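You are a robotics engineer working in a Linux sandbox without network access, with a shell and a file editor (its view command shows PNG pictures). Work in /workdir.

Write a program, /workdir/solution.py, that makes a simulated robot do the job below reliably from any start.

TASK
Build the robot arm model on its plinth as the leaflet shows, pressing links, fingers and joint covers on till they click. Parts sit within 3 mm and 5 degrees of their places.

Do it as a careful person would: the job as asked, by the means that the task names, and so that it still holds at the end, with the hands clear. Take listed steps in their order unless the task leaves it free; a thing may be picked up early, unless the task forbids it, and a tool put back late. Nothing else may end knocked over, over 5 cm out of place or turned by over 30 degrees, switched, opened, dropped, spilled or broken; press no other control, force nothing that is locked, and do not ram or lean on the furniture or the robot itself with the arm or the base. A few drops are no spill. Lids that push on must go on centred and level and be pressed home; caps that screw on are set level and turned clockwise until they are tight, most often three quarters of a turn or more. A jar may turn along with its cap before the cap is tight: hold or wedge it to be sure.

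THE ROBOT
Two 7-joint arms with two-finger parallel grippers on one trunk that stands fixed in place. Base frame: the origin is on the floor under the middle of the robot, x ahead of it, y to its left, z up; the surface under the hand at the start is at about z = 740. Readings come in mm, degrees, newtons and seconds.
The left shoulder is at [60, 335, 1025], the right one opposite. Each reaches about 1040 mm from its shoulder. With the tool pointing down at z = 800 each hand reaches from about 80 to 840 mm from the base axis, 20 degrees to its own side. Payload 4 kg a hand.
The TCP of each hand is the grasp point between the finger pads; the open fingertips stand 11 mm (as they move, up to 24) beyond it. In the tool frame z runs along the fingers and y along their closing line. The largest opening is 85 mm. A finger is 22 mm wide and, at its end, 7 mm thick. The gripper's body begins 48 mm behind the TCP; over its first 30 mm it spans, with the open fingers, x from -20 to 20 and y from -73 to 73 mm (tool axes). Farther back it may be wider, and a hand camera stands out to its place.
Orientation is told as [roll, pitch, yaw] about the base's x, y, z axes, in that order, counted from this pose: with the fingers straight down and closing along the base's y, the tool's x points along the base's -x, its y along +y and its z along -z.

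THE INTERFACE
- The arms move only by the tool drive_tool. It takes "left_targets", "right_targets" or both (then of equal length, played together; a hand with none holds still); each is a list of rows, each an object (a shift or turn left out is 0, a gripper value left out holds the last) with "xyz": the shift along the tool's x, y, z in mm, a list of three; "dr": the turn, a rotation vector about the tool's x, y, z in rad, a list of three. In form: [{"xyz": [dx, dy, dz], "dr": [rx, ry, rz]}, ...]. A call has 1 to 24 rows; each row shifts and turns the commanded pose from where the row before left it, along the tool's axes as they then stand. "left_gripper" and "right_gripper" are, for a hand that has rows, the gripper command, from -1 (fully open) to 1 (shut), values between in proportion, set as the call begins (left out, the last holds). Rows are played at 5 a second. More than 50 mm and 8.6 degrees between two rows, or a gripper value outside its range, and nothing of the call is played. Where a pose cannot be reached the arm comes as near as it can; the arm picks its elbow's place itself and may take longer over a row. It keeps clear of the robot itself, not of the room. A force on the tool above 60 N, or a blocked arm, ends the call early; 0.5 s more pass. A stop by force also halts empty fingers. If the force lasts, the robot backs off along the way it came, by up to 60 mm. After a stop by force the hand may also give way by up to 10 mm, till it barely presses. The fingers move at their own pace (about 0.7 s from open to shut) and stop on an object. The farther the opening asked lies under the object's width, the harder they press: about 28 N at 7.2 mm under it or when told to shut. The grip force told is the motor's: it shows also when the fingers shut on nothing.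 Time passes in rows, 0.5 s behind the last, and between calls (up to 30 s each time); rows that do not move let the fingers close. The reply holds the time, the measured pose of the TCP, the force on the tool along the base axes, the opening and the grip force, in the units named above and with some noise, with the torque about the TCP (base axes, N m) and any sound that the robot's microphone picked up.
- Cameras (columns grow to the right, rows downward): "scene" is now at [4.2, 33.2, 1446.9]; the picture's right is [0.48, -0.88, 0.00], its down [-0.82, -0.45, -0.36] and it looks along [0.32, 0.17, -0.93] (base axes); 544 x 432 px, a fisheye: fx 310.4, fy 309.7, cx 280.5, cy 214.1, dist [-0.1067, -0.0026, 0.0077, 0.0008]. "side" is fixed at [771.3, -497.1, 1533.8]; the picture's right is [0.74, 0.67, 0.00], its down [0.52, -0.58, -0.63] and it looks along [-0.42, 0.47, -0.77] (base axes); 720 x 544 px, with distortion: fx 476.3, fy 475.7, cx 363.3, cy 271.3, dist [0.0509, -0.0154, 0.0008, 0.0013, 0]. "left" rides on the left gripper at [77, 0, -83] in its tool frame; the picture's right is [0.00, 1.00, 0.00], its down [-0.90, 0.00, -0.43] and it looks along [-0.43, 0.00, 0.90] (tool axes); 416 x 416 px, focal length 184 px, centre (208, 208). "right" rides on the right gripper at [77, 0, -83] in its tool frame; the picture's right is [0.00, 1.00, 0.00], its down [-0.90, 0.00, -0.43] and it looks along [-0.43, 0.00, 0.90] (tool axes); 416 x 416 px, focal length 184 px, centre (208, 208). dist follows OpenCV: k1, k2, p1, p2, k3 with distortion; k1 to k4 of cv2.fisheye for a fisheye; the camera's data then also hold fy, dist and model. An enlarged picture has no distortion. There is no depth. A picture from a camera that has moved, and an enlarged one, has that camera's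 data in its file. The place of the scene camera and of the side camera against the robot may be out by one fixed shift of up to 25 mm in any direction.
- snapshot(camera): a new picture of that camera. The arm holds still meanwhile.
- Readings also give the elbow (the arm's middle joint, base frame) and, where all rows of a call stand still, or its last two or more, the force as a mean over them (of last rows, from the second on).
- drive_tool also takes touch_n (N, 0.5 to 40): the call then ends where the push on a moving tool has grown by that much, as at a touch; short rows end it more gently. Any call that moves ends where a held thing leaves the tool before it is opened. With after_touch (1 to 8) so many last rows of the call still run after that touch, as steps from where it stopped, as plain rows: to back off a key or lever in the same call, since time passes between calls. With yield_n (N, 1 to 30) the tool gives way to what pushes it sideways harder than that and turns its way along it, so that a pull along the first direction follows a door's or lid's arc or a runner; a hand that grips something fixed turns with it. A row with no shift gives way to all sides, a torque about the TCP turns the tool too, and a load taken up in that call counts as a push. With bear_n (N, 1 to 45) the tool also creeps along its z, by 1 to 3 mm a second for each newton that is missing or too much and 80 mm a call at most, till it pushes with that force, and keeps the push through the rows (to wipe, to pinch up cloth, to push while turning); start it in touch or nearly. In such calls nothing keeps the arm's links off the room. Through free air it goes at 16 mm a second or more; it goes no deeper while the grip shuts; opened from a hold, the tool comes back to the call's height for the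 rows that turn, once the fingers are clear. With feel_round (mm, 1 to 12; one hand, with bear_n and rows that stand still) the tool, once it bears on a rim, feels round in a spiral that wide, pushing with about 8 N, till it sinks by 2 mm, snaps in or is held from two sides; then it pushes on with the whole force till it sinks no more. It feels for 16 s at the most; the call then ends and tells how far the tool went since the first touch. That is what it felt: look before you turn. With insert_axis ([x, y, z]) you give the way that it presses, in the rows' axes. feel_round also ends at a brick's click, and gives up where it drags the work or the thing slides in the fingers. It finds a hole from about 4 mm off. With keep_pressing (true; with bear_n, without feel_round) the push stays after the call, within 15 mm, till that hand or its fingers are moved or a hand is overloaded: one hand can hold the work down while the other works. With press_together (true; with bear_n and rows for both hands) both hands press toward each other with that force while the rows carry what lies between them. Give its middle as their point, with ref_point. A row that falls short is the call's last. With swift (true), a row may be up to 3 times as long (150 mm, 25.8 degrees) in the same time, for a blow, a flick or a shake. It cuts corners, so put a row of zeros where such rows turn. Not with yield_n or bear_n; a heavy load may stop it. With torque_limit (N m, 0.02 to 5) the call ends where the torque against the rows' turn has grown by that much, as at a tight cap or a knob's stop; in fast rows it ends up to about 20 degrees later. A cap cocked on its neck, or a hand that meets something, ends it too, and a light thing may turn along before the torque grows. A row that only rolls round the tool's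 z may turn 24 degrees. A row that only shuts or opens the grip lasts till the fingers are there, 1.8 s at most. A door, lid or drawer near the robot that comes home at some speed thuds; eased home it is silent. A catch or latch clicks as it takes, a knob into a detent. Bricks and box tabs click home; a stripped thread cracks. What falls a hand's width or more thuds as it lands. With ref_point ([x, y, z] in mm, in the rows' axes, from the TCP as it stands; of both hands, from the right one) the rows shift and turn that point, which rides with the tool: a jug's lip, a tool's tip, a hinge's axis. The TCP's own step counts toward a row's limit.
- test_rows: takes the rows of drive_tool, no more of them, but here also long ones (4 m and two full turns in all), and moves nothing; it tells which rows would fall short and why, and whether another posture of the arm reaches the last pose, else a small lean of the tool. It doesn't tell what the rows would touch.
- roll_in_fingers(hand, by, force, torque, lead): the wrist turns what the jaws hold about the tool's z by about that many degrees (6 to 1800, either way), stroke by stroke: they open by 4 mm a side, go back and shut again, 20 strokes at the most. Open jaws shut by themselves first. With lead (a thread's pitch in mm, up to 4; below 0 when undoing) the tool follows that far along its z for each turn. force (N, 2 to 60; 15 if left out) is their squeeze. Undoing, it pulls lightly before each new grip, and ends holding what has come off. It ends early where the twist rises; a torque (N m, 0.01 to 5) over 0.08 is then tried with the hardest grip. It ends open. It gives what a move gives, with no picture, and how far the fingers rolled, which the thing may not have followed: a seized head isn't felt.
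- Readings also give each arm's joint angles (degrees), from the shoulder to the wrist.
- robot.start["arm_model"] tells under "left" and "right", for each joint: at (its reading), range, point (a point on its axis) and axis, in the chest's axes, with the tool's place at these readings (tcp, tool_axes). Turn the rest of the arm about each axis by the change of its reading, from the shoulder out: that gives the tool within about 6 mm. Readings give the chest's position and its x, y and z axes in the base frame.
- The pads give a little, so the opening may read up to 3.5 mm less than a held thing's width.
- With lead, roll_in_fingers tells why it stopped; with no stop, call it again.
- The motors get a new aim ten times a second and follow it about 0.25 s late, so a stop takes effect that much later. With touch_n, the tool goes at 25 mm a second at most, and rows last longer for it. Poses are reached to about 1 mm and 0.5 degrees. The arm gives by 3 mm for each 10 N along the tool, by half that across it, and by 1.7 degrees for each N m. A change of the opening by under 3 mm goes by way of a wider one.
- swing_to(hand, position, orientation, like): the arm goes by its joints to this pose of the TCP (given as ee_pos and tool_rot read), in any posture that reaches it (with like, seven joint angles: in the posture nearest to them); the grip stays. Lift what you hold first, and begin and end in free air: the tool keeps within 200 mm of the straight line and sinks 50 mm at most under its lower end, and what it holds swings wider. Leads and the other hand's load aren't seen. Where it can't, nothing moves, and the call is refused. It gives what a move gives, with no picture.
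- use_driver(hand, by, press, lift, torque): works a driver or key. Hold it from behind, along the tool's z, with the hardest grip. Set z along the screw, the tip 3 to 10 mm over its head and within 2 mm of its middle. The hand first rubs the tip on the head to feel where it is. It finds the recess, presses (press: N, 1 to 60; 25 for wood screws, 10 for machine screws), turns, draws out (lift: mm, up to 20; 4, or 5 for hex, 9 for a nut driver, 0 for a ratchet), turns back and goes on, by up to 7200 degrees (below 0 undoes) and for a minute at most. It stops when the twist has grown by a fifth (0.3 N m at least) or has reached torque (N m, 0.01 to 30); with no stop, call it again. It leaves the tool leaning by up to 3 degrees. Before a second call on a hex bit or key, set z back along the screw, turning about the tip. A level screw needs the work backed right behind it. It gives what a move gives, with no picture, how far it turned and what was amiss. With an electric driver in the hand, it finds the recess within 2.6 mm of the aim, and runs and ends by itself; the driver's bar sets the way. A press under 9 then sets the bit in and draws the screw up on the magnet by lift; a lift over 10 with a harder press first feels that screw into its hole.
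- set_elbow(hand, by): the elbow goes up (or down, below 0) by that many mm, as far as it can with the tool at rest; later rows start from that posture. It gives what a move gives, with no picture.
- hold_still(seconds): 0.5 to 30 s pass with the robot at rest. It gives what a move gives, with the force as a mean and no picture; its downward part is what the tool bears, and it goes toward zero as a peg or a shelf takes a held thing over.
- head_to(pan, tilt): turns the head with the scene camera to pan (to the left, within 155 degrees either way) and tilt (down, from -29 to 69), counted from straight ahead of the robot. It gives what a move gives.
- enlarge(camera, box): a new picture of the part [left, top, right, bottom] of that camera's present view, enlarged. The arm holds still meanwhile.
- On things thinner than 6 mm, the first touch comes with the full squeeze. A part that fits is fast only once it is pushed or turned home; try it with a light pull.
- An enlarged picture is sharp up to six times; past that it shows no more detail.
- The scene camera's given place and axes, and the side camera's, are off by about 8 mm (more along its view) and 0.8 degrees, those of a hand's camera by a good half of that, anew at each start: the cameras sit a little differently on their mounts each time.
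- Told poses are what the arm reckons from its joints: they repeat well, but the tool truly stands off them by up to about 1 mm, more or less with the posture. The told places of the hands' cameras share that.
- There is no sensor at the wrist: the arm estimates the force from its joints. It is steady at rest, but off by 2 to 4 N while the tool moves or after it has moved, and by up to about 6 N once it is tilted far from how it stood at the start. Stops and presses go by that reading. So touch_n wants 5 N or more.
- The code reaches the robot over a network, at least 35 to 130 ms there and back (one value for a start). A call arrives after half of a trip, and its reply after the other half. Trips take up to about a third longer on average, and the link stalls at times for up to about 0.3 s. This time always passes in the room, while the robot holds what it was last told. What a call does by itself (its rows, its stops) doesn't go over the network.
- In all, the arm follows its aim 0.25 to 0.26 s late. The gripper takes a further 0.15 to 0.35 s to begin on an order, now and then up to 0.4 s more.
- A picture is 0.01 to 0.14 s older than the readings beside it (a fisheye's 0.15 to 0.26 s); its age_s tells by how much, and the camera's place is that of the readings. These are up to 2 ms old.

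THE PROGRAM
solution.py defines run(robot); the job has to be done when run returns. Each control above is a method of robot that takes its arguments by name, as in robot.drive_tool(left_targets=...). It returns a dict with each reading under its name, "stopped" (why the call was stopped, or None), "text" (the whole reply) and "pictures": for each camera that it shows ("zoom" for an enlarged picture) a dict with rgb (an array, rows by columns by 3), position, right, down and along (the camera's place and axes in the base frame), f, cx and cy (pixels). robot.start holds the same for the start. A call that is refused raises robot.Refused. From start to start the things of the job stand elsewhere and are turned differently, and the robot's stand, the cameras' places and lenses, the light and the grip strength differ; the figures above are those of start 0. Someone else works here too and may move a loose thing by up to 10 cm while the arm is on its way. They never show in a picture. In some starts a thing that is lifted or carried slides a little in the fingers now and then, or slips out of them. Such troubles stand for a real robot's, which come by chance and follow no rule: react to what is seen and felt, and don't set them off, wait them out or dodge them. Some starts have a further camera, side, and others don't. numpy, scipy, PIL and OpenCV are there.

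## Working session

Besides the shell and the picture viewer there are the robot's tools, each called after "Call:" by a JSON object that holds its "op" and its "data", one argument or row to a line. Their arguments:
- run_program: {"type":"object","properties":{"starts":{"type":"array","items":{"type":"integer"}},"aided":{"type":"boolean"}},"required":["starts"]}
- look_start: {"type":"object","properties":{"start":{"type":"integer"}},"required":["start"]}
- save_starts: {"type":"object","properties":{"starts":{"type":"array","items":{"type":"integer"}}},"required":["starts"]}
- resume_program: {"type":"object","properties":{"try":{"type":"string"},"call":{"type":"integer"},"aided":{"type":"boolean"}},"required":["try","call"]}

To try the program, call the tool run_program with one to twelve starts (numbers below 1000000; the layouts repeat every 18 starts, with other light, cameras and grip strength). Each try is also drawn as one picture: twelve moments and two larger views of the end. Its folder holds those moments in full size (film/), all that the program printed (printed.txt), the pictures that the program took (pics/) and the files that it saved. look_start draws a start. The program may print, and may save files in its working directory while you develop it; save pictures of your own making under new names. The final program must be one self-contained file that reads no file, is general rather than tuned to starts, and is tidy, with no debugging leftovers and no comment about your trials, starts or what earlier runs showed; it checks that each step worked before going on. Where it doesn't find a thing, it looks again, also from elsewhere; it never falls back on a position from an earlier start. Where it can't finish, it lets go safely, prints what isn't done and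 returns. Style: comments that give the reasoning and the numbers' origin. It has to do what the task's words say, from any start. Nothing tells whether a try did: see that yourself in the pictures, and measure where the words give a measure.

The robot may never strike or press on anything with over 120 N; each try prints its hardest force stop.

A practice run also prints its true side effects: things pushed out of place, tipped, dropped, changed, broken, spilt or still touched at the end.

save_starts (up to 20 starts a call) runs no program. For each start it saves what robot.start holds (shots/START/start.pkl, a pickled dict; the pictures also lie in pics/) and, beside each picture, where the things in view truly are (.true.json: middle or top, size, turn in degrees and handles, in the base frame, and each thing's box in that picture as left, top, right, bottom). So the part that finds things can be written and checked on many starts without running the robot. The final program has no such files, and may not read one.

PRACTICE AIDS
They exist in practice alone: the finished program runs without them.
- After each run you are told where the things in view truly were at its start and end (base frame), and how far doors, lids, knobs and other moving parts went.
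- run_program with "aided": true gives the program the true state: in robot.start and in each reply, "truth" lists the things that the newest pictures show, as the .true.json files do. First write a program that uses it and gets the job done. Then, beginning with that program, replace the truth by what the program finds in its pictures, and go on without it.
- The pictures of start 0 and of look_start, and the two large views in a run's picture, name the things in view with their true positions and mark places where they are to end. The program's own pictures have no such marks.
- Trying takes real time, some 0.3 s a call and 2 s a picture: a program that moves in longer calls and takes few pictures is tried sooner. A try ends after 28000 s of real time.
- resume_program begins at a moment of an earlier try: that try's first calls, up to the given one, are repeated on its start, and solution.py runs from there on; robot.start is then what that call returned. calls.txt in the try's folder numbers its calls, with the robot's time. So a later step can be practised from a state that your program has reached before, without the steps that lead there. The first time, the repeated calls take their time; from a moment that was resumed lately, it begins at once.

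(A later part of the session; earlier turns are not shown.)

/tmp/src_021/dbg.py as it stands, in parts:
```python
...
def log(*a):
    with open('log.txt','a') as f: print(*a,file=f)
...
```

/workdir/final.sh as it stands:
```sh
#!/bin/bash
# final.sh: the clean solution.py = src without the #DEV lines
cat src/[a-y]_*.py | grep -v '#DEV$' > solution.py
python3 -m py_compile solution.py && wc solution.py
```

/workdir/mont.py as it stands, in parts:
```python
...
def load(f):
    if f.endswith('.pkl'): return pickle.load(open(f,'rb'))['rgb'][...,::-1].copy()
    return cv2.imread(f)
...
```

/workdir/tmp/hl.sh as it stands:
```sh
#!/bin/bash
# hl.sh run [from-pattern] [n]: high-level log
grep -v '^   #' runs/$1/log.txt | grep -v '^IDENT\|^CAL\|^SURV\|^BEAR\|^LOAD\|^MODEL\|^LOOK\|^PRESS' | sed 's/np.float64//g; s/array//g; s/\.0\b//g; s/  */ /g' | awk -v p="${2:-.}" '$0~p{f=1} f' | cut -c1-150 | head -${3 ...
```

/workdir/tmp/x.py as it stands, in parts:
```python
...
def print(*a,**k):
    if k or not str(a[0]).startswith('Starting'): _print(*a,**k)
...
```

Call:
{"op": "run_program", "data": {
  "starts": [3,10,11,12,13,14,15,16,17],
  "aided": true
}}

```text
start 3: the program ran to its end; ended at 1670 s after 840 calls; force stops 0; side effects: none; picture: runs/022_start3/film.png
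truly, at the start (base frame, mm): model plinth middle [404.0, 156.0, 753.0], turned -7.0 degrees; shoulder post middle [554.0, 282.0, 755.0], turned 106.0 degrees; upper arm link middle [402.0, 315.0, 753.0], turned -108.0 degrees; forearm link middle [589.0, 115.0, 752.0], turned -23.0 degrees; gripper body middle [331.0, -24.0, 751.0], turned 166.0 degrees; gripper finger middle [687.0, -317.0, 746.0], turned 57.0 degrees; gripper finger middle [601.0, -21.0, 746.0], turned -161.0 degrees; large joint cover middle [448.0, -150.0, 746.0], turned 110.0 degrees; medium joint cover middle [532.0, -213.0, 746.0], turned -158.0 degrees; small joint cover middle [451.0, -364.0, 746.0], turned 112.0 degrees; robot model leaflet middle [809.0, 39.0, 873.0], turned -96.0 degrees
truly, at the end (base frame, mm): model plinth middle [516.0, 0.0, 753.0], turned -155.0 degrees; shoulder post middle [541.0, -10.0, 795.0], turned -155.0 degrees; upper arm link middle [547.0, 14.0, 861.0], turned -155.0 degrees; forearm link middle [510.0, 16.0, 918.0], turned -155.0 degrees; gripper body middle [454.0, 4.0, 916.0], turned -155.0 degrees; gripper finger middle [435.0, 4.0, 877.0], turned -155.0 degrees; gripper finger middle [466.0, 19.0, 877.0], turned -155.0 degrees; large joint cover middle [448.0, -150.0, 746.0], turned 110.0 degrees; medium joint cover middle [532.0, -213.0, 746.0], turned -158.0 degrees; small joint cover middle [395.0, 125.0, 746.0], turned 147.0 degrees; orange t-shirt middle [503.0, -566.0, 756.0], its own corners (two of the hem, then the upper outer ends) [[363.0, -657.0, 742.0], [474.0, -529.0, 741.0], [523.0, -534.0, 745.0], [305.0, -587.0, 749.0]], the middle of its top edge [492.0, -460.0, 743.0], 33% lying open
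Not done: small cover, medium cover, large cover

start 10: the program ran to its end; ended at 1101 s after 624 calls; force stops 0; side effects: none; picture: runs/022_start10/film.png
truly, at the start (base frame, mm): model plinth middle [575.0, -44.0, 753.0], turned -46.0 degrees; shoulder post middle [401.0, 25.0, 755.0], turned 52.0 degrees; upper arm link middle [374.0, 239.0, 753.0], turned 42.0 degrees; forearm link middle [661.0, 142.0, 752.0], turned -160.0 degrees; gripper body middle [325.0, -137.0, 751.0], turned -26.0 degrees; gripper finger middle [653.0, -171.0, 746.0], turned -89.0 degrees; gripper finger middle [568.0, -367.0, 746.0], turned 101.0 degrees; large joint cover middle [565.0, -282.0, 746.0], turned -74.0 degrees; medium joint cover middle [670.0, -274.0, 746.0], turned 48.0 degrees; small joint cover middle [417.0, -232.0, 746.0], turned -84.0 degrees; orange t-shirt middle [503.0, -566.0, 756.0], its own corners (two of the hem, then the upper outer ends) [[363.0, -657.0, 742.0], [474.0, -529.0, 741.0], [523.0, -534.0, 745.0], [305.0, -587.0, 749.0]], the middle of its top edge [492.0, -460.0, 743.0], 33% lying open; robot model leaflet middle [821.0, -138.0, 873.0], turned -88.0 degrees
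truly, at the end (base frame, mm): model plinth middle [540.0, -71.0, 753.0], turned 180.0 degrees; shoulder post middle [558.0, -90.0, 795.0], turned 180.0 degrees; upper arm link middle [573.0, -70.0, 862.0], turned 180.0 degrees; forearm link middle [540.0, -54.0, 918.0], turned 180.0 degrees; gripper body middle [484.0, -40.0, 916.0], turned 180.0 degrees; gripper finger middle [501.0, -32.0, 877.0], turned 180.0 degrees; gripper finger middle [467.0, -32.0, 877.0], turned 180.0 degrees; large joint cover middle [558.0, -63.0, 817.0], turned -173.0 degrees; medium joint cover middle [592.0, -46.0, 909.0], turned -180.0 degrees; small joint cover middle [484.0, -31.0, 930.0], turned -152.0 degrees; orange t-shirt middle [503.0, -566.0, 756.0], its own corners (two of the hem, then the upper outer ends) [[363.0, -657.0, 742.0], [474.0, -529.0, 741.0], [523.0, -534.0, 745.0], [305.0, -587.0, 749.0]], the middle of its top edge [492.0, -460.0, 743.0], 33% lying open
The model is built.

start 11: the program ran to its end; ended at 1576 s after 871 calls; force stops 0; side effects: none; picture: runs/022_start11/film.png
truly, at the start (base frame, mm): model plinth middle [415.0, 56.0, 753.0], turned -102.0 degrees; shoulder post middle [340.0, 204.0, 755.0], turned -112.0 degrees; upper arm link middle [297.0, 326.0, 753.0], turned 94.0 degrees; forearm link middle [516.0, 289.0, 752.0], turned -120.0 degrees; gripper body middle [278.0, 46.0, 751.0], turned 50.0 degrees; gripper finger middle [407.0, -137.0, 746.0], turned -113.0 degrees; gripper finger middle [528.0, -105.0, 746.0], turned 50.0 degrees; large joint cover middle [260.0, -109.0, 746.0], turned -177.0 degrees; medium joint cover middle [550.0, 94.0, 746.0], turned 95.0 degrees; small joint cover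 middle [532.0, -253.0, 746.0], turned -66.0 degrees; robot model leaflet middle [773.0, 113.0, 873.0], turned -92.0 degrees
truly, at the end (base frame, mm): model plinth middle [521.0, 9.0, 753.0], turned -180.0 degrees; shoulder post middle [539.0, -10.0, 795.0], turned -180.0 degrees; upper arm link middle [554.0, 10.0, 862.0], turned -180.0 degrees; forearm link middle [522.0, 26.0, 918.0], turned -180.0 degrees; gripper body middle [466.0, 39.0, 915.0], turned -180.0 degrees; gripper finger middle [483.0, 47.0, 877.0], turned -180.0 degrees; gripper finger middle [449.0, 47.0, 877.0], turned -180.0 degrees; large joint cover middle [539.0, 17.0, 817.0], turned 1.0 degrees; medium joint cover middle [574.0, 34.0, 909.0], turned 23.0 degrees; small joint cover middle [465.0, 48.0, 930.0], turned -174.0 degrees; orange t-shirt middle [453.0, -466.0, 756.0], its own corners (two of the hem, then the upper outer ends) [[313.0, -557.0, 742.0], [424.0, -429.0, 741.0], [473.0, -434.0, 745.0], [255.0, -487.0, 749.0]], the middle of its top edge [442.0, -360.0, 743.0], 33% lying open
The model is built.

start 12: the program ran to its end; ended at 813 s after 423 calls; force stops 0; side effects: none; picture: runs/022_start12/film.png
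truly, at the start (base frame, mm): model plinth middle [483.0, -61.0, 753.0], turned 61.0 degrees; shoulder post middle [414.0, 108.0, 755.0], turned -104.0 degrees; upper arm link middle [360.0, 310.0, 753.0], turned -90.0 degrees; forearm link middle [642.0, 303.0, 752.0], turned -172.0 degrees; gripper body middle [580.0, -310.0, 751.0], turned -3.0 degrees; gripper finger middle [474.0, -240.0, 746.0], turned 26.0 degrees; gripper finger middle [353.0, -264.0, 746.0], turned 99.0 degrees; large joint cover middle [572.0, 121.0, 746.0], turned -13.0 degrees; medium joint cover middle [398.0, -194.0, 746.0], turned 176.0 degrees; small joint cover middle [638.0, -207.0, 746.0], turned -110.0 degrees; orange t-shirt middle [503.0, -466.0, 756.0], its own corners (two of the hem, then the upper outer ends) [[363.0, -557.0, 742.0], [474.0, -429.0, 741.0], [524.0, -434.0, 745.0], [306.0, -487.0, 749.0]], the middle of its top edge [492.0, -360.0, 743.0], 33% lying open; robot model leaflet middle [794.0, 26.0, 873.0], turned -97.0 degrees
truly, at the end (base frame, mm): model plinth middle [520.0, -10.0, 753.0], turned 180.0 degrees; shoulder post middle [354.0, 104.0, 765.0], turned 42.0 degrees; upper arm link middle [360.0, 310.0, 753.0], turned -90.0 degrees; forearm link middle [642.0, 303.0, 752.0], turned -172.0 degrees; gripper body middle [580.0, -310.0, 751.0], turned -3.0 degrees; gripper finger middle [474.0, -240.0, 746.0], turned 26.0 degrees; gripper finger middle [353.0, -264.0, 746.0], turned 99.0 degrees; large joint cover middle [572.0, 121.0, 746.0], turned -13.0 degrees; medium joint cover middle [398.0, -194.0, 746.0], turned 176.0 degrees; small joint cover middle [638.0, -207.0, 746.0], turned -110.0 degrees; orange t-shirt middle [503.0, -466.0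, 756.0], its own corners (two of the hem, then the upper outer ends) [[363.0, -557.0, 742.0], [474.0, -429.0, 741.0], [524.0, -434.0, 745.0], [306.0, -487.0, 749.0]], the middle of its top edge [492.0, -360.0, 743.0], 33% lying open
Not done: shoulder post, upper arm, forearm, gripper body, inner finger, outer finger, small cover, medium cover, large cover

start 13: the program ran to its end; ended at 1009 s after 583 calls; force stops 0; side effects: none; picture: runs/022_start13/film.png
truly, at the start (base frame, mm): model plinth middle [494.0, -7.0, 753.0], turned -98.0 degrees; shoulder post middle [323.0, 33.0, 755.0], turned 4.0 degrees; upper arm link middle [362.0, 249.0, 753.0], turned 86.0 degrees; forearm link middle [561.0, 242.0, 752.0], turned 99.0 degrees; gripper body middle [357.0, -252.0, 751.0], turned -48.0 degrees; gripper finger middle [612.0, -355.0, 746.0], turned 123.0 degrees; gripper finger middle [642.0, -146.0, 746.0], turned 12.0 degrees; large joint cover middle [609.0, 114.0, 746.0], turned 96.0 degrees; medium joint cover middle [471.0, -151.0, 746.0], turned 125.0 degrees; small joint cover middle [398.0, -144.0, 746.0], turned 16.0 degrees; robot model leaflet middle [839.0, 2.0, 873.0], turned -89.0 degrees; orange t-shirt middle [503.0, -566.0, 756.0], its own corners (two of the hem, then the upper outer ends) [[363.0, -657.0, 742.0], [475.0, -529.0, 741.0], [524.0, -534.0, 745.0], [306.0, -587.0, 749.0]], the middle of its top edge [492.0, -460.0, 743.0], 33% lying open
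truly, at the end (base frame, mm): model plinth middle [519.0, -10.0, 753.0], turned -180.0 degrees; shoulder post middle [537.0, -29.0, 795.0], turned -180.0 degrees; upper arm link middle [552.0, -9.0, 862.0], turned -180.0 degrees; forearm link middle [519.0, 7.0, 917.0], turned -180.0 degrees; gripper body middle [463.0, 20.0, 914.0], turned -180.0 degrees; gripper finger middle [447.0, 28.0, 876.0], turned -180.0 degrees; gripper finger middle [480.0, 28.0, 876.0], turned -180.0 degrees; large joint cover middle [537.0, -2.0, 817.0], turned 21.0 degrees; medium joint cover middle [571.0, 15.0, 909.0], turned 3.0 degrees; small joint cover middle [463.0, 29.0, 929.0], turned 180.0 degrees; orange t-shirt middle [503.0, -566.0, 756.0], its own corners (two of the hem, then the upper outer ends) [[363.0, -657.0, 742.0], [475.0, -529.0, 741.0], [524.0, -534.0, 745.0], [306.0, -587.0, 749.0]], the middle of its top edge [492.0, -460.0, 743.0], 33% lying open
The model is built.

start 14: the program ran to its end; ended at 1046 s after 605 calls; force stops 0; side effects: none; picture: runs/022_start14/film.png
truly, at the start (base frame, mm): model plinth middle [496.0, -186.0, 753.0], turned -166.0 degrees; shoulder post middle [486.0, 44.0, 755.0], turned -76.0 degrees; upper arm link middle [321.0, 209.0, 753.0], turned 0.0 degrees; forearm link middle [594.0, 161.0, 752.0], turned -84.0 degrees; gripper body middle [615.0, 31.0, 751.0], turned -117.0 degrees; gripper finger middle [565.0, -342.0, 746.0], turned 91.0 degrees; gripper finger middle [495.0, -419.0, 746.0], turned 97.0 degrees; large joint cover middle [639.0, -329.0, 746.0], turned 151.0 degrees; medium joint cover middle [326.0, -318.0, 746.0], turned -57.0 degrees; small joint cover middle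 [439.0, -310.0, 746.0], turned -124.0 degrees; orange t-shirt middle [503.0, -616.0, 756.0], its own corners (two of the hem, then the upper outer ends) [[363.0, -707.0, 742.0], [475.0, -579.0, 741.0], [524.0, -584.0, 745.0], [306.0, -637.0, 749.0]], the middle of its top edge [492.0, -510.0, 743.0], 33% lying open
truly, at the end (base frame, mm): model plinth middle [540.0, -70.0, 753.0], turned -180.0 degrees; shoulder post middle [559.0, -89.0, 795.0], turned -180.0 degrees; upper arm link middle [574.0, -70.0, 862.0], turned -180.0 degrees; forearm link middle [541.0, -53.0, 918.0], turned -180.0 degrees; gripper body middle [485.0, -40.0, 916.0], turned -180.0 degrees; gripper finger middle [502.0, -32.0, 877.0], turned -180.0 degrees; gripper finger middle [468.0, -32.0, 877.0], turned -180.0 degrees; large joint cover middle [559.0, -62.0, 817.0], turned 74.0 degrees; medium joint cover middle [593.0, -45.0, 909.0], turned -177.0 degrees; small joint cover middle [485.0, -31.0, 930.0], turned -3.0 degrees; orange t-shirt middle [503.0, -616.0, 756.0], its own corners (two of the hem, then the upper outer ends) [[363.0, -707.0, 742.0], [475.0, -579.0, 741.0], [524.0, -584.0, 745.0], [306.0, -637.0, 749.0]], the middle of its top edge [492.0, -510.0, 743.0], 33% lying open
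The model is built.

start 15: the program ran to its end; ended at 1100 s after 631 calls; force stops 0; side effects: none; picture: runs/022_start15/film.png
truly, at the start (base frame, mm): model plinth middle [407.0, -139.0, 753.0], turned -111.0 degrees; shoulder post middle [489.0, 48.0, 755.0], turned 172.0 degrees; upper arm link middle [351.0, 143.0, 753.0], turned -76.0 degrees; forearm link middle [574.0, 224.0, 752.0], turned -88.0 degrees; gripper body middle [544.0, -142.0, 751.0], turned -29.0 degrees; gripper finger middle [607.0, 52.0, 746.0], turned -135.0 degrees; gripper finger middle [641.0, -70.0, 746.0], turned 124.0 degrees; large joint cover middle [312.0, 26.0, 746.0], turned 171.0 degrees; medium joint cover middle [372.0, -9.0, 746.0], turned 91.0 degrees; small joint cover middle [455.0, -319.0, 746.0], turned -115.0 degrees; orange t-shirt middle [503.0, -566.0, 756.0], its own corners (two of the hem, then the upper outer ends) [[363.0, -657.0, 742.0], [475.0, -529.0, 741.0], [524.0, -534.0, 745.0], [306.0, -587.0, 749.0]], the middle of its top edge [492.0, -460.0, 743.0], 33% lying open
truly, at the end (base frame, mm): model plinth middle [500.0, -31.0, 753.0], turned -180.0 degrees; shoulder post middle [519.0, -50.0, 795.0], turned -180.0 degrees; upper arm link middle [534.0, -30.0, 862.0], turned -180.0 degrees; forearm link middle [501.0, -14.0, 918.0], turned -180.0 degrees; gripper body middle [445.0, 0.0, 915.0], turned -180.0 degrees; gripper finger middle [462.0, 8.0, 877.0], turned -180.0 degrees; gripper finger middle [428.0, 7.0, 877.0], turned -180.0 degrees; large joint cover middle [518.0, -23.0, 817.0], turned 2.0 degrees; medium joint cover middle [553.0, -5.0, 909.0], turned 65.0 degrees; small joint cover middle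 [445.0, 9.0, 929.0], turned -4.0 degrees; orange t-shirt middle [503.0, -566.0, 756.0], its own corners (two of the hem, then the upper outer ends) [[363.0, -657.0, 742.0], [475.0, -529.0, 741.0], [524.0, -534.0, 745.0], [306.0, -587.0, 749.0]], the middle of its top edge [492.0, -460.0, 743.0], 33% lying open
The model is built.

start 16: the program ran to its end; ended at 1015 s after 589 calls; force stops 0; side effects: none; picture: runs/022_start16/film.png
truly, at the start (base frame, mm): model plinth middle [585.0, -13.0, 753.0], turned 62.0 degrees; shoulder post middle [346.0, -34.0, 755.0], turned -157.0 degrees; upper arm link middle [376.0, 320.0, 753.0], turned 126.0 degrees; forearm link middle [551.0, 209.0, 752.0], turned -116.0 degrees; gripper body middle [527.0, -209.0, 751.0], turned -11.0 degrees; gripper finger middle [575.0, -326.0, 746.0], turned -1.0 degrees; gripper finger middle [364.0, -242.0, 746.0], turned 154.0 degrees; large joint cover middle [345.0, 143.0, 746.0], turned 162.0 degrees; medium joint cover middle [456.0, 104.0, 746.0], turned -40.0 degrees; small joint cover middle [682.0, -180.0, 746.0], turned 54.0 degrees; orange t-shirt middle [503.0, -516.0, 756.0], its own corners (two of the hem, then the upper outer ends) [[363.0, -607.0, 742.0], [475.0, -479.0, 741.0], [524.0, -484.0, 745.0], [306.0, -537.0, 749.0]], the middle of its top edge [492.0, -410.0, 743.0], 33% lying open; robot model leaflet middle [830.0, -63.0, 873.0], turned -87.0 degrees
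truly, at the end (base frame, mm): model plinth middle [521.0, -10.0, 753.0], turned 180.0 degrees; shoulder post middle [539.0, -29.0, 795.0], turned 180.0 degrees; upper arm link middle [554.0, -10.0, 861.0], turned 180.0 degrees; forearm link middle [522.0, 7.0, 918.0], turned 180.0 degrees; gripper body middle [466.0, 21.0, 916.0], turned 180.0 degrees; gripper finger middle [449.0, 29.0, 878.0], turned 180.0 degrees; gripper finger middle [483.0, 29.0, 878.0], turned 180.0 degrees; large joint cover middle [539.0, -2.0, 817.0], turned -1.0 degrees; medium joint cover middle [574.0, 15.0, 909.0], turned -179.0 degrees; small joint cover middle [466.0, 30.0, 930.0], turned 177.0 degrees; orange t-shirt middle [503.0, -516.0, 756.0], its own corners (two of the hem, then the upper outer ends) [[363.0, -607.0, 742.0], [475.0, -479.0, 741.0], [524.0, -484.0, 745.0], [306.0, -537.0, 749.0]], the middle of its top edge [492.0, -410.0, 743.0], 33% lying open
The model is built.

start 17: the program ran to its end; ended at 1062 s after 604 calls; force stops 0; side effects: none; picture: runs/022_start17/film.png
truly, at the start (base frame, mm): model plinth middle [414.0, 42.0, 753.0], turned -92.0 degrees; shoulder post middle [276.0, 105.0, 755.0], turned -126.0 degrees; upper arm link middle [308.0, 326.0, 753.0], turned -97.0 degrees; forearm link middle [526.0, 233.0, 752.0], turned 66.0 degrees; gripper body middle [601.0, -264.0, 751.0], turned 143.0 degrees; gripper finger middle [518.0, -15.0, 746.0], turned 34.0 degrees; gripper finger middle [536.0, 75.0, 746.0], turned 134.0 degrees; large joint cover middle [415.0, 211.0, 746.0], turned -11.0 degrees; medium joint cover middle [377.0, -278.0, 746.0], turned 169.0 degrees; small joint cover middle [490.0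, -115.0, 746.0], turned 47.0 degrees; robot model leaflet middle [742.0, 81.0, 873.0], turned -96.0 degrees; orange t-shirt middle [453.0, -516.0, 756.0], its own corners (two of the hem, then the upper outer ends) [[313.0, -607.0, 742.0], [425.0, -479.0, 741.0], [474.0, -484.0, 745.0], [256.0, -537.0, 749.0]], the middle of its top edge [442.0, -410.0, 743.0], 33% lying open
truly, at the end (base frame, mm): model plinth middle [500.0, -30.0, 753.0], turned -180.0 degrees; shoulder post middle [518.0, -49.0, 795.0], turned -180.0 degrees; upper arm link middle [534.0, -30.0, 861.0], turned -180.0 degrees; forearm link middle [502.0, -13.0, 918.0], turned -180.0 degrees; gripper body middle [445.0, 0.0, 916.0], turned -180.0 degrees; gripper finger middle [428.0, 8.0, 878.0], turned -180.0 degrees; gripper finger middle [462.0, 8.0, 878.0], turned -180.0 degrees; large joint cover middle [518.0, -23.0, 817.0], turned -179.0 degrees; medium joint cover middle [554.0, -5.0, 909.0], turned 1.0 degrees; small joint cover middle [446.0, 9.0, 930.0], turned 180.0 degrees; orange t-shirt middle [453.0, -516.0, 756.0], its own corners (two of the hem, then the upper outer ends) [[313.0, -607.0, 742.0], [425.0, -479.0, 741.0], [474.0, -484.0, 745.0], [256.0, -537.0, 749.0]], the middle of its top edge [442.0, -410.0, 743.0], 33% lying open
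The model is built.
```

```bash
cd /workdir; for s in 3 10 11 12 13 14 15 16 17; do echo "== $s"; grep -h "^TROUBLE\|^CRASH\|^VERDICT" runs/022_start$s/log.txt | cut -c1-150; done; tmp/hl.sh 022_start12 . 40
```

```text
== 3
TROUBLE 0 the fingers missed the plinth
TROUBLE 6 left arm: stopped (left hand): the held thing left the tool; the commanded pose is now the measured one
TROUBLE 6 left arm: stopped (left hand): the held thing left the tool; the commanded pose is now the measured one
TROUBLE 6 left arm: out of reach
TROUBLE 6 the small cover slipped out of the fingers
TROUBLE 6 left arm: out of reach
TROUBLE 6 left arm: out of reach
TROUBLE 6 left arm: out of reach
TROUBLE 6 left arm: out of reach
VERDICT [2.3, 4.0, 6.8, 6.1, 6.0, 5.6]
== 10
VERDICT [2.6, 2.2, 1.9, 2.1, 1.2, 1.2, 2.3, 2.0, 1.8]
== 11
TROUBLE 2 the fingers missed the forearm
TROUBLE 5 left arm: stopped (left hand): the held thing left the tool; the commanded pose is now the measured one
TROUBLE 6 left arm: stopped (left hand): the held thing left the tool; the commanded pose is now the measured one
TROUBLE 6 left arm: stopped (left hand): the held thing left the tool; the commanded pose is now the measured one
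VERDICT [1.4, 1.8, 1.8, 1.1, 0.8, 0.9, 1.2, 1.8, 1.0]
== 12
TROUBLE 0 left arm: stopped in row 4 (left hand): the held thing left the tool; the commanded pose is now the measured one
TROUBLE 0 left arm: stopped (left hand): the held thing left the tool; the commanded pose is now the measured one
TROUBLE 0 left arm: stopped (left hand): the held thing left the tool; the commanded pose is now the measured one
TROUBLE 0 the shoulder post is not where it was
TROUBLE 0 the shoulder post is not where it was
TROUBLE 0 the shoulder post is not where it was
TROUBLE 0 the shoulder post is not where it was
TROUBLE 0 left arm: stopped (left hand): the held thing left the tool; the commanded pose is now the measured one
VERDICT []
== 13
VERDICT [2.3, 3.0, 2.6, 1.8, 1.2, 2.0, 2.4, 3.0, 2.0]
== 14
VERDICT [1.5, 1.6, 1.1, 1.1, 0.4, 0.5, 0.8, 1.2, 0.8]
== 15
TROUBLE 3 the fingers missed the gripper body
VERDICT [1.4, 1.7, 1.4, 1.2, 1.3, 1.1, 1.1, 1.8, 1.4]
== 16
VERDICT [2.6, 1.6, 1.6, 1.3, 1.4, 1.3, 1.1, 2.0, 1.7]
== 17
TROUBLE 1 the fingers missed the upper arm
VERDICT [1.5, 1.1, 1.2, 1.0, 1.2, 1.2, 0.8, 1.4, 1.6]
SITE [520. -10. 739.44] 180
SLIDE right 0 0 21 21
STEP shoulder post
TROUBLE 0 left arm: stopped in row 4 (left hand): the held thing left the tool; the commanded pose is now the measured one
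STRAYS green 0 [[419, 109]]
EXAMINE [419.05 108.55 751.44] 4 ('shoulder post', 0, ([413.84, 107.33, 749.58]), 'low', (0), 'TRUTH d [-0.2 -0.7 0.1] yaw -104 tilt 0') 
SITE [519.59 -10.3 739.44] 179.8117216829066
STEP shoulder post
ROUTE 4 [(414, 108, 794, 157), (417, 119, 806, 160), (424, 123, 811, 166), (435, 122, 816, 178), (453, 123, 825, 196)]
TROUBLE 0 left arm: stopped (left hand): the held thing left the tool; the commanded pose is now the measured one
STRAYS green 0 [[429, 108]]
EXAMINE [428.85 108.03 751.44] 4 ('shoulder post', 0, ([423.59, 106.52, 749.51]), 'low', (0), 'TRUTH d [-0.4 -0.5 0. ] yaw -95 tilt 0') 
SITE [519.59 -10.3 739.44] 179.8117216829066
STEP shoulder post
ROUTE 4 [(424, 107, 794, 167), (424, 118, 806, 167), (428, 123, 811, 171), (438, 122, 816, 180), (453, 124, 825, 196)]
TROUBLE 0 left arm: stopped (left hand): the held thing left the tool; the commanded pose is now the measured one
STRAYS green 0 [[338, 60]]
EXAMINE [338.01 59.78 751.44] 4 ('shoulder post', 10, ([332. , 58.29, 757.8 ]), 'low', (0), 'TRUTH d [ 0.7 1. 10.2] yaw -43 tilt 170') 
CARRY shoulder post left Grip w 52 lean 10 0 tilt 10 0 [332. 58.29 757.8 ] -> [420. 125. 749.44]
ROUTE 1 [(332, 58, 803, 76), (420, 125, 794, 163)]
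TROUBLE 0 the shoulder post is not where it was
STRAYS green 0 [[431, 129]]
EXAMINE [430.76 129.26 751.44] 4 ('shoulder post', 10, ([423.94, 128.01, 757.67]), 'low', (0), 'TRUTH d [ 1.6 0.7 10.1] yaw -43 tilt 170') 
CARRY shoulder post left Grip w 52 lean 10 0 tilt 10 0 [423.94 128.01 757.67] -> [420. 125. 749.44]
ROUTE 1 [(423, 128, 803, 166), (420, 125, 794, 163)]
TROUBLE 0 the shoulder post is not where it was
STRAYS green 0 [[432, 130]]
EXAMINE [431.87 130.26 751.44] 4 ('shoulder post', 10, ([424.92, 129.22, 757.74]), 'low', (0), 'TRUTH d [ 1.6 0.9 10.2] yaw -43 tilt 170') 
CARRY shoulder post left Grip w 52 lean 10 0 tilt 10 0 [424.92 129.22 757.74] -> [420. 125. 749.44]
ROUTE 1 [(425, 130, 802, 167), (420, 125, 794, 163)]
TROUBLE 0 the shoulder post is not where it was
STRAYS green 0 [[430, 129]]
EXAMINE [430.2 128.81 751.44] 4 ('shoulder post', 10, ([422.94, 127.77, 757.78]), 'low', (0), 'TRUTH d [ 0.6 1.5 10.2] yaw -43 tilt 170') 
CARRY shoulder post left Grip w 52 lean 10 0 tilt 10 0 [422.94 127.77 757.78] -> [420. 125. 749.44]
ROUTE 1 [(423, 129, 802, 166), (420, 125, 794, 163)]
TROUBLE 0 the shoulder post is not where it was
STRAYS green 0 [[431, 130]]
EXAMINE [431.48 130.39 751.44] 4 ('shoulder post', 10, ([424.14, 129.21, 757.67]), 'low', (0), 'TRUTH d [ 0.8 0.9 10.1] yaw -43 tilt 170') 
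CARRY shoulder post left Grip w 52 lean 10 0 tilt 10 0 [424.14 129.21 757.67] -> [420. 125. 749.44]
ROUTE 1 [(425, 129, 803, 168), (420, 125, 794, 163)]
```

```bash
cd /workdir; tmp/hl.sh 022_start3 "STEP small" 70
```

```text
STEP small cover
CARRY small cover right Hold w 26 lean 0 0 tilt 0 0 [ 453.89 -364.54 745.37] -> [ 420. -275. 745.39]
ROUTE 1 [(450, -364, 790, 194), (420, -275, 790, 164)]
ROUTE 6 [(420, -276, 790, 164), (420, -276, 840, 164), (403, -184, 917, 147), (393, -94, 998, 138), (390, -3, 1078, 134), (390, 92, 1156, 135), (390, 
TROUBLE 6 left arm: stopped (left hand): the held thing left the tool; the commanded pose is now the measured one
STRAYS grey 0 [[967, -635], [360, -318]]
EXAMINE [ 359.9 -318.38 751.89] 4 ('small cover', 1, ([ 360.47, -321.15, 745.63]), 'low', (0), 'TRUTH d [ 1.5 -1.1 -0.4] yaw 72 tilt 0') 
STEP small cover
CARRY small cover right Hold w 26 lean 0 0 tilt 0 0 [ 360.41 -321.23 745.39] -> [ 370. -300. 745.39]
ROUTE 1 [(361, -321, 790, 104), (370, -300, 790, 114)]
ROUTE 6 [(369, -301, 790, 112), (369, -301, 840, 112), (365, -202, 917, 109), (367, -107, 997, 112), (377, -10, 1078, 121), (390, 91, 1156, 135), (390
TROUBLE 6 left arm: stopped (left hand): the held thing left the tool; the commanded pose is now the measured one
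STRAYS grey 0 [[967, -635], [336, -274]]
EXAMINE [ 336.1 -273.56 751.89] 4 ('small cover', 179, ([ 336.06, -275.95, 745.59]), 'low', (0), 'TRUTH d [ 0.1 -0.9 0.6] yaw -61 tilt 180') 
CARRY small cover left Grip w 26 lean 59 44 tilt 179 76 [ 336.06 -275.95 745.59] -> [ 383.03 -242.19 756.88]
ROUTE 4 [(335, -277, 790, 79), (455, -263, 793, 199), (502, -252, 798, 246), (477, -245, 802, 221), (383, -242, 802, 127)]
TROUBLE 6 left arm: out of reach
STRAYS grey 0 [[967, -636], [389, -241]]
EXAMINE [ 389.11 -241.01 751.89] 4 ('small cover', 90, ([ 387.69, -241.37, 752.87]), 'low', (0), 'TRUTH d [ 0.7 -0.4 -0.1] yaw 121 tilt 90') 
CARRY small cover left Grip w 26 lean 48 17 tilt 90 25 [ 387.69 -241.37 752.87] -> [ 398.03 -248.17 750.08]
ROUTE 4 [(388, -241, 797, 132), (389, -241, 795, 133), (391, -242, 793, 135), (395, -244, 794, 139), (398, -248, 795, 142)]
TROUBLE 6 the small cover slipped out of the fingers
STRAYS grey 0 [[965, -633], [402, -254]]
EXAMINE [ 401.69 -254.05 751.89] 4 ('small cover', 1, ([ 402.76, -256.03, 745.52]), 'low', (0), 'TRUTH d [ 0.8 -0. -0.5] yaw 49 tilt 0') 
STEP small cover
ROUTE 6 [(402, -256, 790, 146), (402, -256, 840, 146), (420, 150, 1039, 165), (396, 113, 1015, 141), (386, 78, 997, 131), (388, 47, 971, 132), (384, 2
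 REFUSED swing_to it found no way there; nothing moved
 REFUSED swing_to it found no way there; nothing moved
TROUBLE 6 left arm: out of reach
ROUTE 4 [(396, 39, 957, 140), (447, 55, 922, 192), (455, 72, 885, 200), (432, 97, 836, 177), (395, 125, 790, 140)]
 REFUSED swing_to it found no way there; nothing moved
STEP small cover
ROUTE 5 [(396, 123, 791, 141), (420, 150, 1039, 165), (396, 113, 1015, 141), (386, 78, 997, 131), (388, 47, 971, 132), (384, 21, 932, 129)]
 REFUSED swing_to it found no way there; nothing moved
 REFUSED swing_to it found no way there; nothing moved
TROUBLE 6 left arm: out of reach
ROUTE 4 [(395, 39, 957, 140), (447, 55, 922, 192), (455, 72, 884, 200), (432, 97, 836, 177), (395, 125, 790, 140)]
 REFUSED swing_to it found no way there; nothing moved
STEP small cover
ROUTE 5 [(395, 123, 790, 140), (420, 150, 1039, 165), (395, 113, 1015, 141), (386, 78, 997, 131), (387, 47, 971, 132), (384, 20, 932, 129)]
 REFUSED swing_to it found no way there; nothing moved
 REFUSED swing_to it found no way there; nothing moved
TROUBLE 6 left arm: out of reach
ROUTE 5 [(400, 24, 961, 144), (403, 50, 989, 148), (398, 77, 1011, 143), (401, 111, 1022, 146), (420, 150, 1039, 165), (395, 125, 790, 140)]
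STEP small cover
ROUTE 5 [(395, 125, 791, 140), (420, 150, 1040, 165), (396, 113, 1015, 141), (386, 78, 997, 131), (387, 48, 971, 132), (384, 21, 932, 129)]
 REFUSED swing_to it found no way there; nothing moved
 REFUSED swing_to it found no way there; nothing moved
TROUBLE 6 left arm: out of reach
ROUTE 4 [(395, 39, 958, 140), (447, 55, 923, 191), (455, 72, 884, 200), (432, 98, 836, 177), (395, 125, 790, 140)]
 REFUSED swing_to it found no way there; nothing moved
VERDICT [2.3, 4, 6.8, 6.1, 6, 5.6]
```

View /workdir/runs/022_start3/film.png

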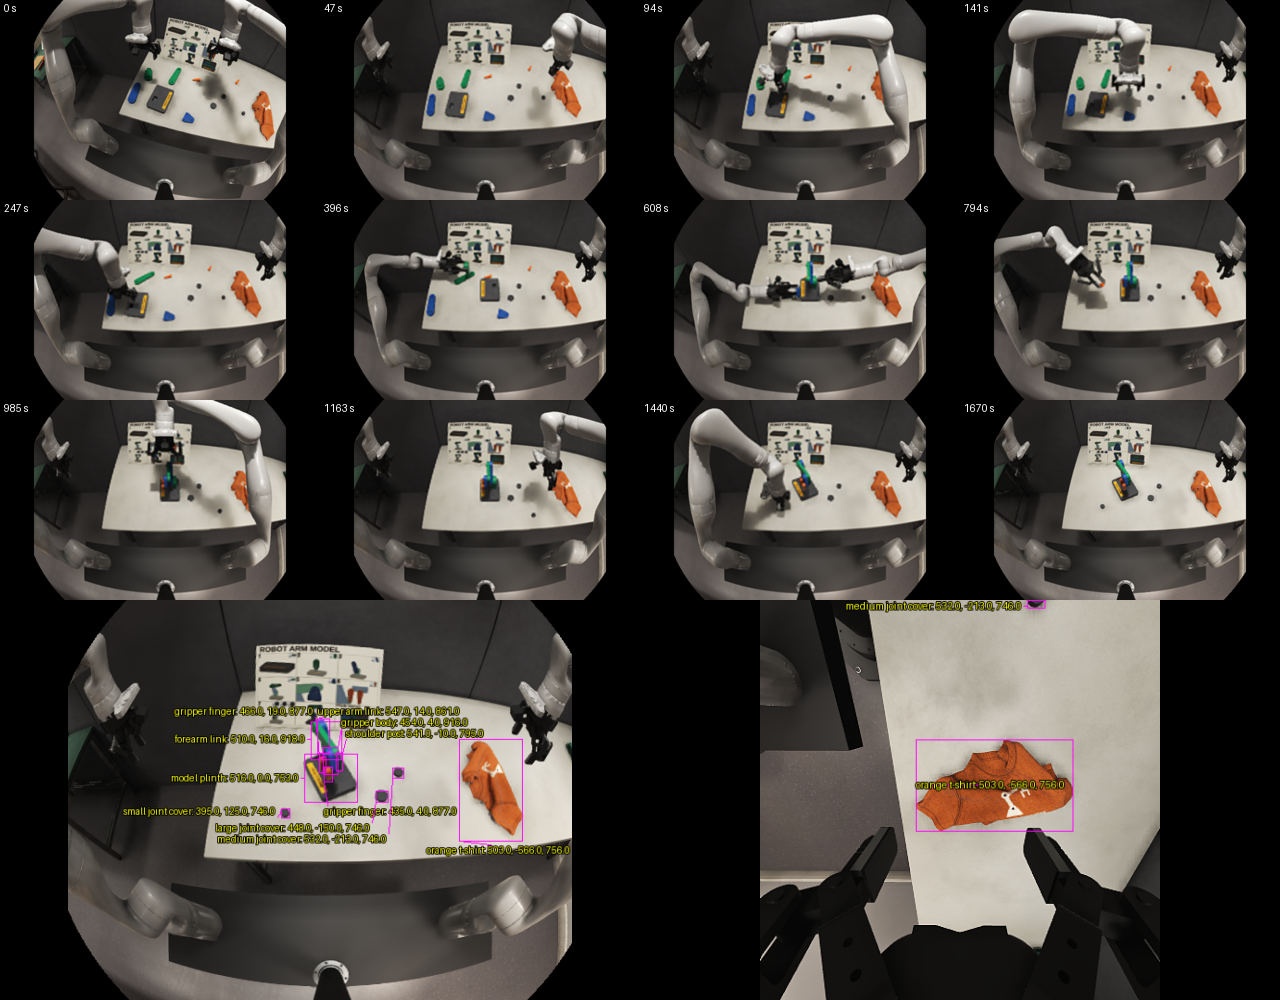

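```bash
cd /workdir; cat > tmp/tr.py <<'E'
import sys,pickle,numpy as np
# tr.py run name : how a thing's true place changes
last=None
with open('runs/%s/rec.pkl'%sys.argv[1],'rb') as f:
    k=-1
    while True:
        try: c,a,r=pickle.load(f)
        except EOFError: break
        if isinstance(r,str): continue
        k+=1
        for t in r.get('truth') or []:
            if t['name']==sys.argv[2]:
                v=np.r_[t['centre'],t.get('yaw',0)]
                if last is None or np.abs((v-last+180)%360-180).max()>2.5: print(k,round(r['time']),v,t.get('tilt'),'after',lk if last is not None else '')
                last=v; lk=k
E
python3 tmp/tr.py 022_start3 "model plinth"; grep -n "^CARRY small cover left Grip w 26 lean 59" runs/022_start3/log.txt; awk '/^CARRY small cover left Grip w 26 lean 59/{f=1} f' runs/022_start3/log.txt | head -32 | sed 's/  */ /g' | cut -c1-260
```

```text
0 0 [404. 156. 753.  -7.] 0 after 
124 251 [362. 121. 753.  -3.] 0 after 123
167 345 [ 473.    1.  756. -144.] 0 after 166
168 346 [501. -30. 756. 180.] 0 after 167
169 348 [501. -30. 753. 180.] 0 after 168
626 1213 [ 516.    0.  753. -155.] 0 after 625
584:CARRY small cover left Grip w 26 lean 59 44 tilt 179 76 [ 336.06 -275.95  745.59] -> [ 383.03 -242.19  756.88]
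CARRY small cover left Grip w 26 lean 59 44 tilt 179 76 [ 336.06 -275.95 745.59] -> [ 383.03 -242.19 756.88]
 #608 1162.9 swing r 0 [411.1, -294.9, 968.3] [-9.0, -11.1, -91.0] F [0.4, 0.2, 2.7] w 85.3 0.1 q [-18, 25, -43, 99, 24, 77, 55] 
 #609 1166.0 swing r 0 [410.0, -465.3, 1060.2] [0.1, -0.1, -90.2] F [0.3, 1.1, 2.8] w 85.3 0.0 q [-56, 13, -43, 92, 9, 78, 101] 
 #610 1171.0 swing l 0 [375.3, 287.9, 994.6] [-2.1, -21.6, 112.8] F [-2.3, 0.9, -0.7] w 0.0 30.5 q [-8, 19, -41, 103, 26, 81, 26] 
 #611 1175.4 swing l 0 [341.3, 112.1, 929.9] [-36.4, -17.1, 134.5] F [-2.2, 1.0, -0.5] w 0.0 30.9 q [37, 38, -41, 101, 45, 90, -45] 
 #612 1178.9 swing l 0 [307.0, -65.0, 865.1] [-48.4, 23.3, 130.0] F [-2.6, 1.9, -1.8] w 0.0 30.3 q [63, 55, -42, 98, 73, 94, -98] 
 #613 1182.2 swing l 0 [272.2, -240.3, 799.4] [0.2, 58.9, 151.1] F [-1.7, 2.0, -3.2] w 0.0 30.3 q [65, 68, -44, 106, 119, 86, -146] 
 #614 1183.4 drive l 1 {'left_gripper': 0.01} [272.3, -240.6, 799.4] [0.7, 59.0, 151.6] F [-0.7, 2.0, -3.4] w 42.0 0.1 q [65, 68, -44, 106, 119, 86, -147] 
 #615 1184.7 drive l 3 [298.9, -255.0, 782.0] [0.7, 59.0, 151.6] F [-0.9, 1.6, -3.6] w 42.0 0.0 q [63, 70, -42, 102, 122, 83, -145] 
 #616 1186.9 drive l 2 {'touch_n': 9} [325.0, -269.2, 763.7] [0.7, 59.0, 151.6] F [-2.7, 2.0, -3.6] w 42.0 0.2 q [61, 72, -40, 98, 125, 80, -144] 
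 #617 1188.8 drive l 1 {'left_gripper': 1.0} [324.8, -269.2, 763.9] [0.7, 59.0, 151.6] F [-2.9, 2.4, -3.9] w 26.0 37.8 q [61, 72, -40, 98, 125, 80, -144] 
 #618 1190.1 drive l 3 [324.6, -270.0, 809.0] [0.7, 59.0, 151.6] F [-0.6, 0.7, -5.3] w 26.0 37.6 q [60, 66, -42, 100, 121, 79, -140] 
ROUTE 4 [(335.0, -277.0, 790.0, 79), (455.0, -263.0, 793.0, 199), (502.0, -252.0, 798.0, 246), (477.0, -245.0, 802.0, 221), (383.0, -242.0, 802.0, 127)]
 #619 1194.4 swing l 0 [438.9, -265.8, 809.1] [-49.5, 39.8, 104.6] F [-1.9, 0.7, -4.2] w 26.0 36.9 q [56, 70, -41, 84, 116, 79, -90] 
 #620 1197.8 swing l 0 [484.5, -261.9, 809.4] [-57.7, 3.4, 93.0] F [-1.0, 1.2, -3.1] w 26.0 38.2 q [58, 74, -39, 65, 104, 82, -39] 
 #621 1201.1 swing l 0 [459.4, -256.9, 809.7] [-44.1, -31.4, 77.2] F [-1.9, 1.6, -2.5] w 26.0 37.6 q [63, 78, -41, 47, 92, 90, 11] 
 #622 1204.2 swing l 0 [364.9, -252.4, 810.0] [-0.3, -44.3, 31.4] F [-1.3, 1.6, -2.0] w 26.0 37.4 q [71, 80, -42, 33, 79, 102, 55] 
 #623 1206.8 drive l 3 {'touch_n': 9} [365.5, -252.6, 765.4] [-0.3, -44.3, 31.4] F [-2.3, 0.3, -0.7] w 26.0 38.0 q [71, 83, -41, 32, 79, 99, 53] 
 #624 1208.0 drive l 1 {'left_gripper': 0.01} [365.5, -252.7, 765.6] [-0.3, -44.3, 31.4] F [-3.0, -0.1, -0.9] w 42.0 0.1 q [71, 83, -41, 32, 79, 99, 53] 
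 #625 1209.7 drive l 8 [341.8, -266.5, 792.1] [-0.3, -44.2, 31.4] F [-2.4, 1.7, -3.4] w 42.0 0.1 q [75, 83, -40, 27, 78, 102, 56] ['left hand out of reach, approached as far as the arm can: row 5 (row 5: the arm would meet the other arm; short by 5.0 mm and 0.
TROUBLE 6 left arm: out of reach
 #626 1213.0 swing l 0 [576.8, -19.9, 912.2] [6.0, -22.4, 45.7] F [-2.2, -2.8, -2.6] w 41.6 0.0 q [30, 61, -45, 48, 58, 95, 70] 
 #627 1215.7 swing l 0 [573.8, 289.2, 1016.3] [3.4, -8.2, 65.3] F [-1.4, -1.5, 0.0] w 42.0 0.1 q [-12, 36, -42, 71, 32, 85, 86] 
 #628 1218.4 swing l 0 [409.5, 465.6, 1059.8] [0.1, 0.1, 90.1] F [-0.1, -0.7, -1.5] w 42.0 0.1 q [-54, 13, -42, 92, 9, 78, 102] 
STRAYS grey 0 [[967.0, -636.0], [389.0, -241.0]]
 #641 1232.3 swing r 0 [389.2, -366.9, 888.2] [0.5, -26.5, 89.9] F [1.1, -2.1, 3.5] w 85.3 0.1 q [-58, 31, -42, 115, -6, 50, -67] 
 #642 1233.2 drive r 1 {'right_gripper': -1.0} [389.3, -366.9, 888.2] [0.5, -26.5, 89.9] F [0.4, -2.2, 3.8] w 85.3 0.1 q [-58, 31, -42, 115, -6, 50, -67] 
 #644 1236.6 swing r 0 [515.3, -241.4, 887.9] [0.2, -26.4, 179.8] F [-0.3, -1.1, 2.6] w 85.3 0.1 q [-10, 56, -44, 66, 24, 94, -30] 
 #645 1237.5 drive r 1 {'right_gripper': -1.0} [515.0, -241.0, 887.9] [0.2, -26.4, 179.8] F [0.3, 0.4, 4.0] w 85.3 0.1 q [-10, 56, -44, 66, 24, 94, -30] 
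 #647 1241.5 swing r 0 [389.3, -188.8, 878.4] [0.4, -9.6, -90.1] F [4.2, 1.0, 0.7] w 85.3 0.0 q [-1, 30, -44, 113, 35, 56, 28] 
 #648 1242.3 drive r 1 {'right_gripper': -1.0} [389.5, -188.8, 878.3] [0.3, -9.6, -90.2] F [3.3, -0.8, -0.1] w 85.3 0.1 q [-1, 30, -44, 112, 34, 57, 28] 
 #650 1248.5 swing r 0 [336.8, -241.1, 878.2] [0.1, -9.4, -0.1] F [2.8, 0.9, 3.7] w 85.3 0.0 q [-19, 14, -47, 135, 28, 30, 130] 
```

```bash
cd /workdir; cat > tmp/routes.py <<'E'
import sys,glob,ast
for f in sorted(glob.glob(sys.argv[1]+'/log.txt')):
    out=[]; what=''
    for l in open(f):
        if l.startswith('STEP'): what=l.split()[1][:3]; c=0
        if l.startswith('CARRY'): c=1
        if l.startswith('ROUTE'):
            w=ast.literal_eval(l[l.index('['):])
            over=max(p[2] for p in w)-max(w[0][2],w[-1][2])
            out.append('%s%s:%d/%d/%d'%('c' if 'c' in dir() and c else '',what,len(w)-1,over,min(p[3] for p in w))); c=0
    print(f[5:16],' '.join(out))
E
python3 tmp/routes.py 'runs/022*'; grep "^ROUTE" runs/022_start1[346]/log.txt | grep "ROUTE [56]" | sed 's/\.0//g' | cut -c14-260
```

```text
022_start10 sho:5/50/147 upp:4/0/119 for:4/0/217 gri:6/49/70 cinn:1/0/264 inn:6/165/151 cout:1/0/289 out:3/165/161 sma:6/228/155 cmed:1/0/264 med:6/229/259 clar:1/0/264 lar:6/235/237
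022_start11 c:1/0/307 sho:4/0/135 cupp:1/0/93 upp:4/0/165 for:4/0/245 gri:5/50/74 inn:6/229/201 cout:1/0/317 out:6/228/192 out:6/228/192 csma:1/0/292 sma:6/229/204 csma:2/48/163 sma:5/228/162 sma:6/130/129 med:4/0/306 lar:2/234/56
022_start12 sho:4/0/157 sho:4/0/167 csho:1/0/76 csho:1/0/163 csho:1/0/163 csho:1/0/163 csho:1/0/163 sho:5/50/171
022_start13 csho:1/0/68 sho:4/0/160 upp:4/0/105 for:4/0/115 gri:6/130/106 cinn:1/0/343 inn:6/229/169 cout:1/0/244 out:6/228/140 sma:6/86/136 med:6/130/219 lar:4/0/217
022_start14 sho:1/0/220 cupp:1/0/68 upp:4/0/181 for:4/0/146 gri:4/0/230 cinn:1/0/266 inn:3/165/152 cout:1/0/239 out:3/164/161 csma:1/0/166 sma:6/228/160 med:6/229/72 clar:1/0/316 lar:6/234/241
022_start15 c:1/0/235 c:4/0/118 sho:5/50/178 upp:4/0/97 for:4/0/135 gri:6/228/189 cinn:1/0/284 inn:4/0/155 cout:1/0/316 out:6/228/122 csma:1/0/166 sma:6/229/133 med:4/0/158 lar:6/139/57
022_start16 sho:4/0/98 upp:4/0/94 for:4/0/206 cgri:1/0/271 gri:6/50/216 inn:6/228/114 cout:1/0/271 out:5/165/139 csma:1/0/321 sma:6/228/162 cmed:1/0/198 med:4/0/197 lar:4/0/98
022_start17 c:1/0/192 c:1/0/282 sho:4/0/71 upp:4/0/87 for:4/0/174 cgri:1/0/293 gri:3/130/239 inn:4/0/204 out:6/137/172 csma:1/0/286 sma:6/112/184 med:6/228/174 lar:4/0/195
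022_start3/ c:1/0/234 c:1/0/77 sho:5/50/77 upp:1/0/42 for:4/0/234 gri:6/50/87 cinn:1/0/284 inn:4/0/156 cout:1/0/339 out:6/164/123 csma:1/0/164 sma:6/229/134 csma:1/0/104 sma:6/228/109 csma:4/0/79 csma:4/0/132 sma:6/107/129 sma:4/0/140 sma:5/107/129 sma:4/0/140 sma:5/107/129 sma:5/78/140 sma:5/108/129 sma:4/0/140
t13/log.txt:ROUTE 6 [(357, -252, 792, 106), (357, -252, 842, 106), (377, -172, 909, 125), (400, -96, 980, 147), (428, -20, 1052, 174), (461, 58, 1122, 207), (461, 58, 992, 207)]
t13/log.txt:ROUTE 6 [(596, -150, 790, 343), (595, -150, 900, 343), (549, -86, 948, 296), (505, -23, 999, 252), (464, 41, 1050, 210), (424, 106, 1102, 169), (425, 66, 873, 171)]
t13/log.txt:ROUTE 6 [(496, -224, 792, 244), (496, -224, 842, 244), (464, -139, 901, 212), (435, -58, 965, 182), (412, 24, 1033, 158), (395, 109, 1101, 140), (395, 69, 873, 141)]
t13/log.txt:ROUTE 6 [(397, -145, 791, 145), (397, -145, 1011, 145), (390, -90, 999, 138), (389, -39, 991, 136), (396, 13, 983, 142), (405, 70, 975, 151), (406, 70, 925, 151)]
t13/log.txt:ROUTE 6 [(471, -150, 791, 219), (471, -150, 921, 219), (473, -98, 946, 220), (480, -49, 975, 227), (493, 1, 1006, 239), (510, 55, 1035, 256), (510, 55, 905, 256)]
t14/log.txt:ROUTE 6 [(420, -274, 791, 166), (420, -274, 841, 166), (413, -193, 917, 160), (413, -114, 998, 160), (419, -33, 1078, 166), (428, 52, 1156, 176), (428, 12, 928, 176)]
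t14/log.txt:ROUTE 6 [(326, -318, 792, 72), (326, -317, 842, 72), (369, -228, 913, 115), (418, -142, 987, 165), (474, -54, 1061, 221), (532, 38, 1135, 270), (533, -2, 906, 280)]
t14/log.txt:ROUTE 6 [(570, -225, 790, 316), (562, -221, 899, 309), (537, -157, 936, 284), (516, -95, 977, 263), (502, -32, 1020, 249), (494, 33, 1060, 241), (494, -7, 826, 241)]
t16/log.txt:ROUTE 6 [(521, -200, 792, 272), (521, -200, 902, 272), (500, -135, 935, 252), (482, -71, 971, 234), (471, -8, 1009, 223), (464, 58, 1044, 216), (464, 58, 994, 216)]
t16/log.txt:ROUTE 6 [(363, -242, 791, 114), (363, -242, 841, 114), (372, -149, 902, 123), (383, -63, 966, 135), (403, 20, 1034, 155), (431, 109, 1103, 183), (431, 69, 875, 183)]
t16/log.txt:ROUTE 5 [(519, -225, 791, 270), (425, 136, 1040, 177), (400, 120, 1006, 152), (388, 111, 967, 140), (387, 94, 918, 139), (398, 71, 875, 150)]
t16/log.txt:ROUTE 6 [(571, -149, 790, 322), (571, -149, 900, 322), (523, -84, 961, 275), (480, -20, 1026, 232), (442, 44, 1092, 195), (410, 113, 1156, 163), (410, 73, 928, 162)]
```

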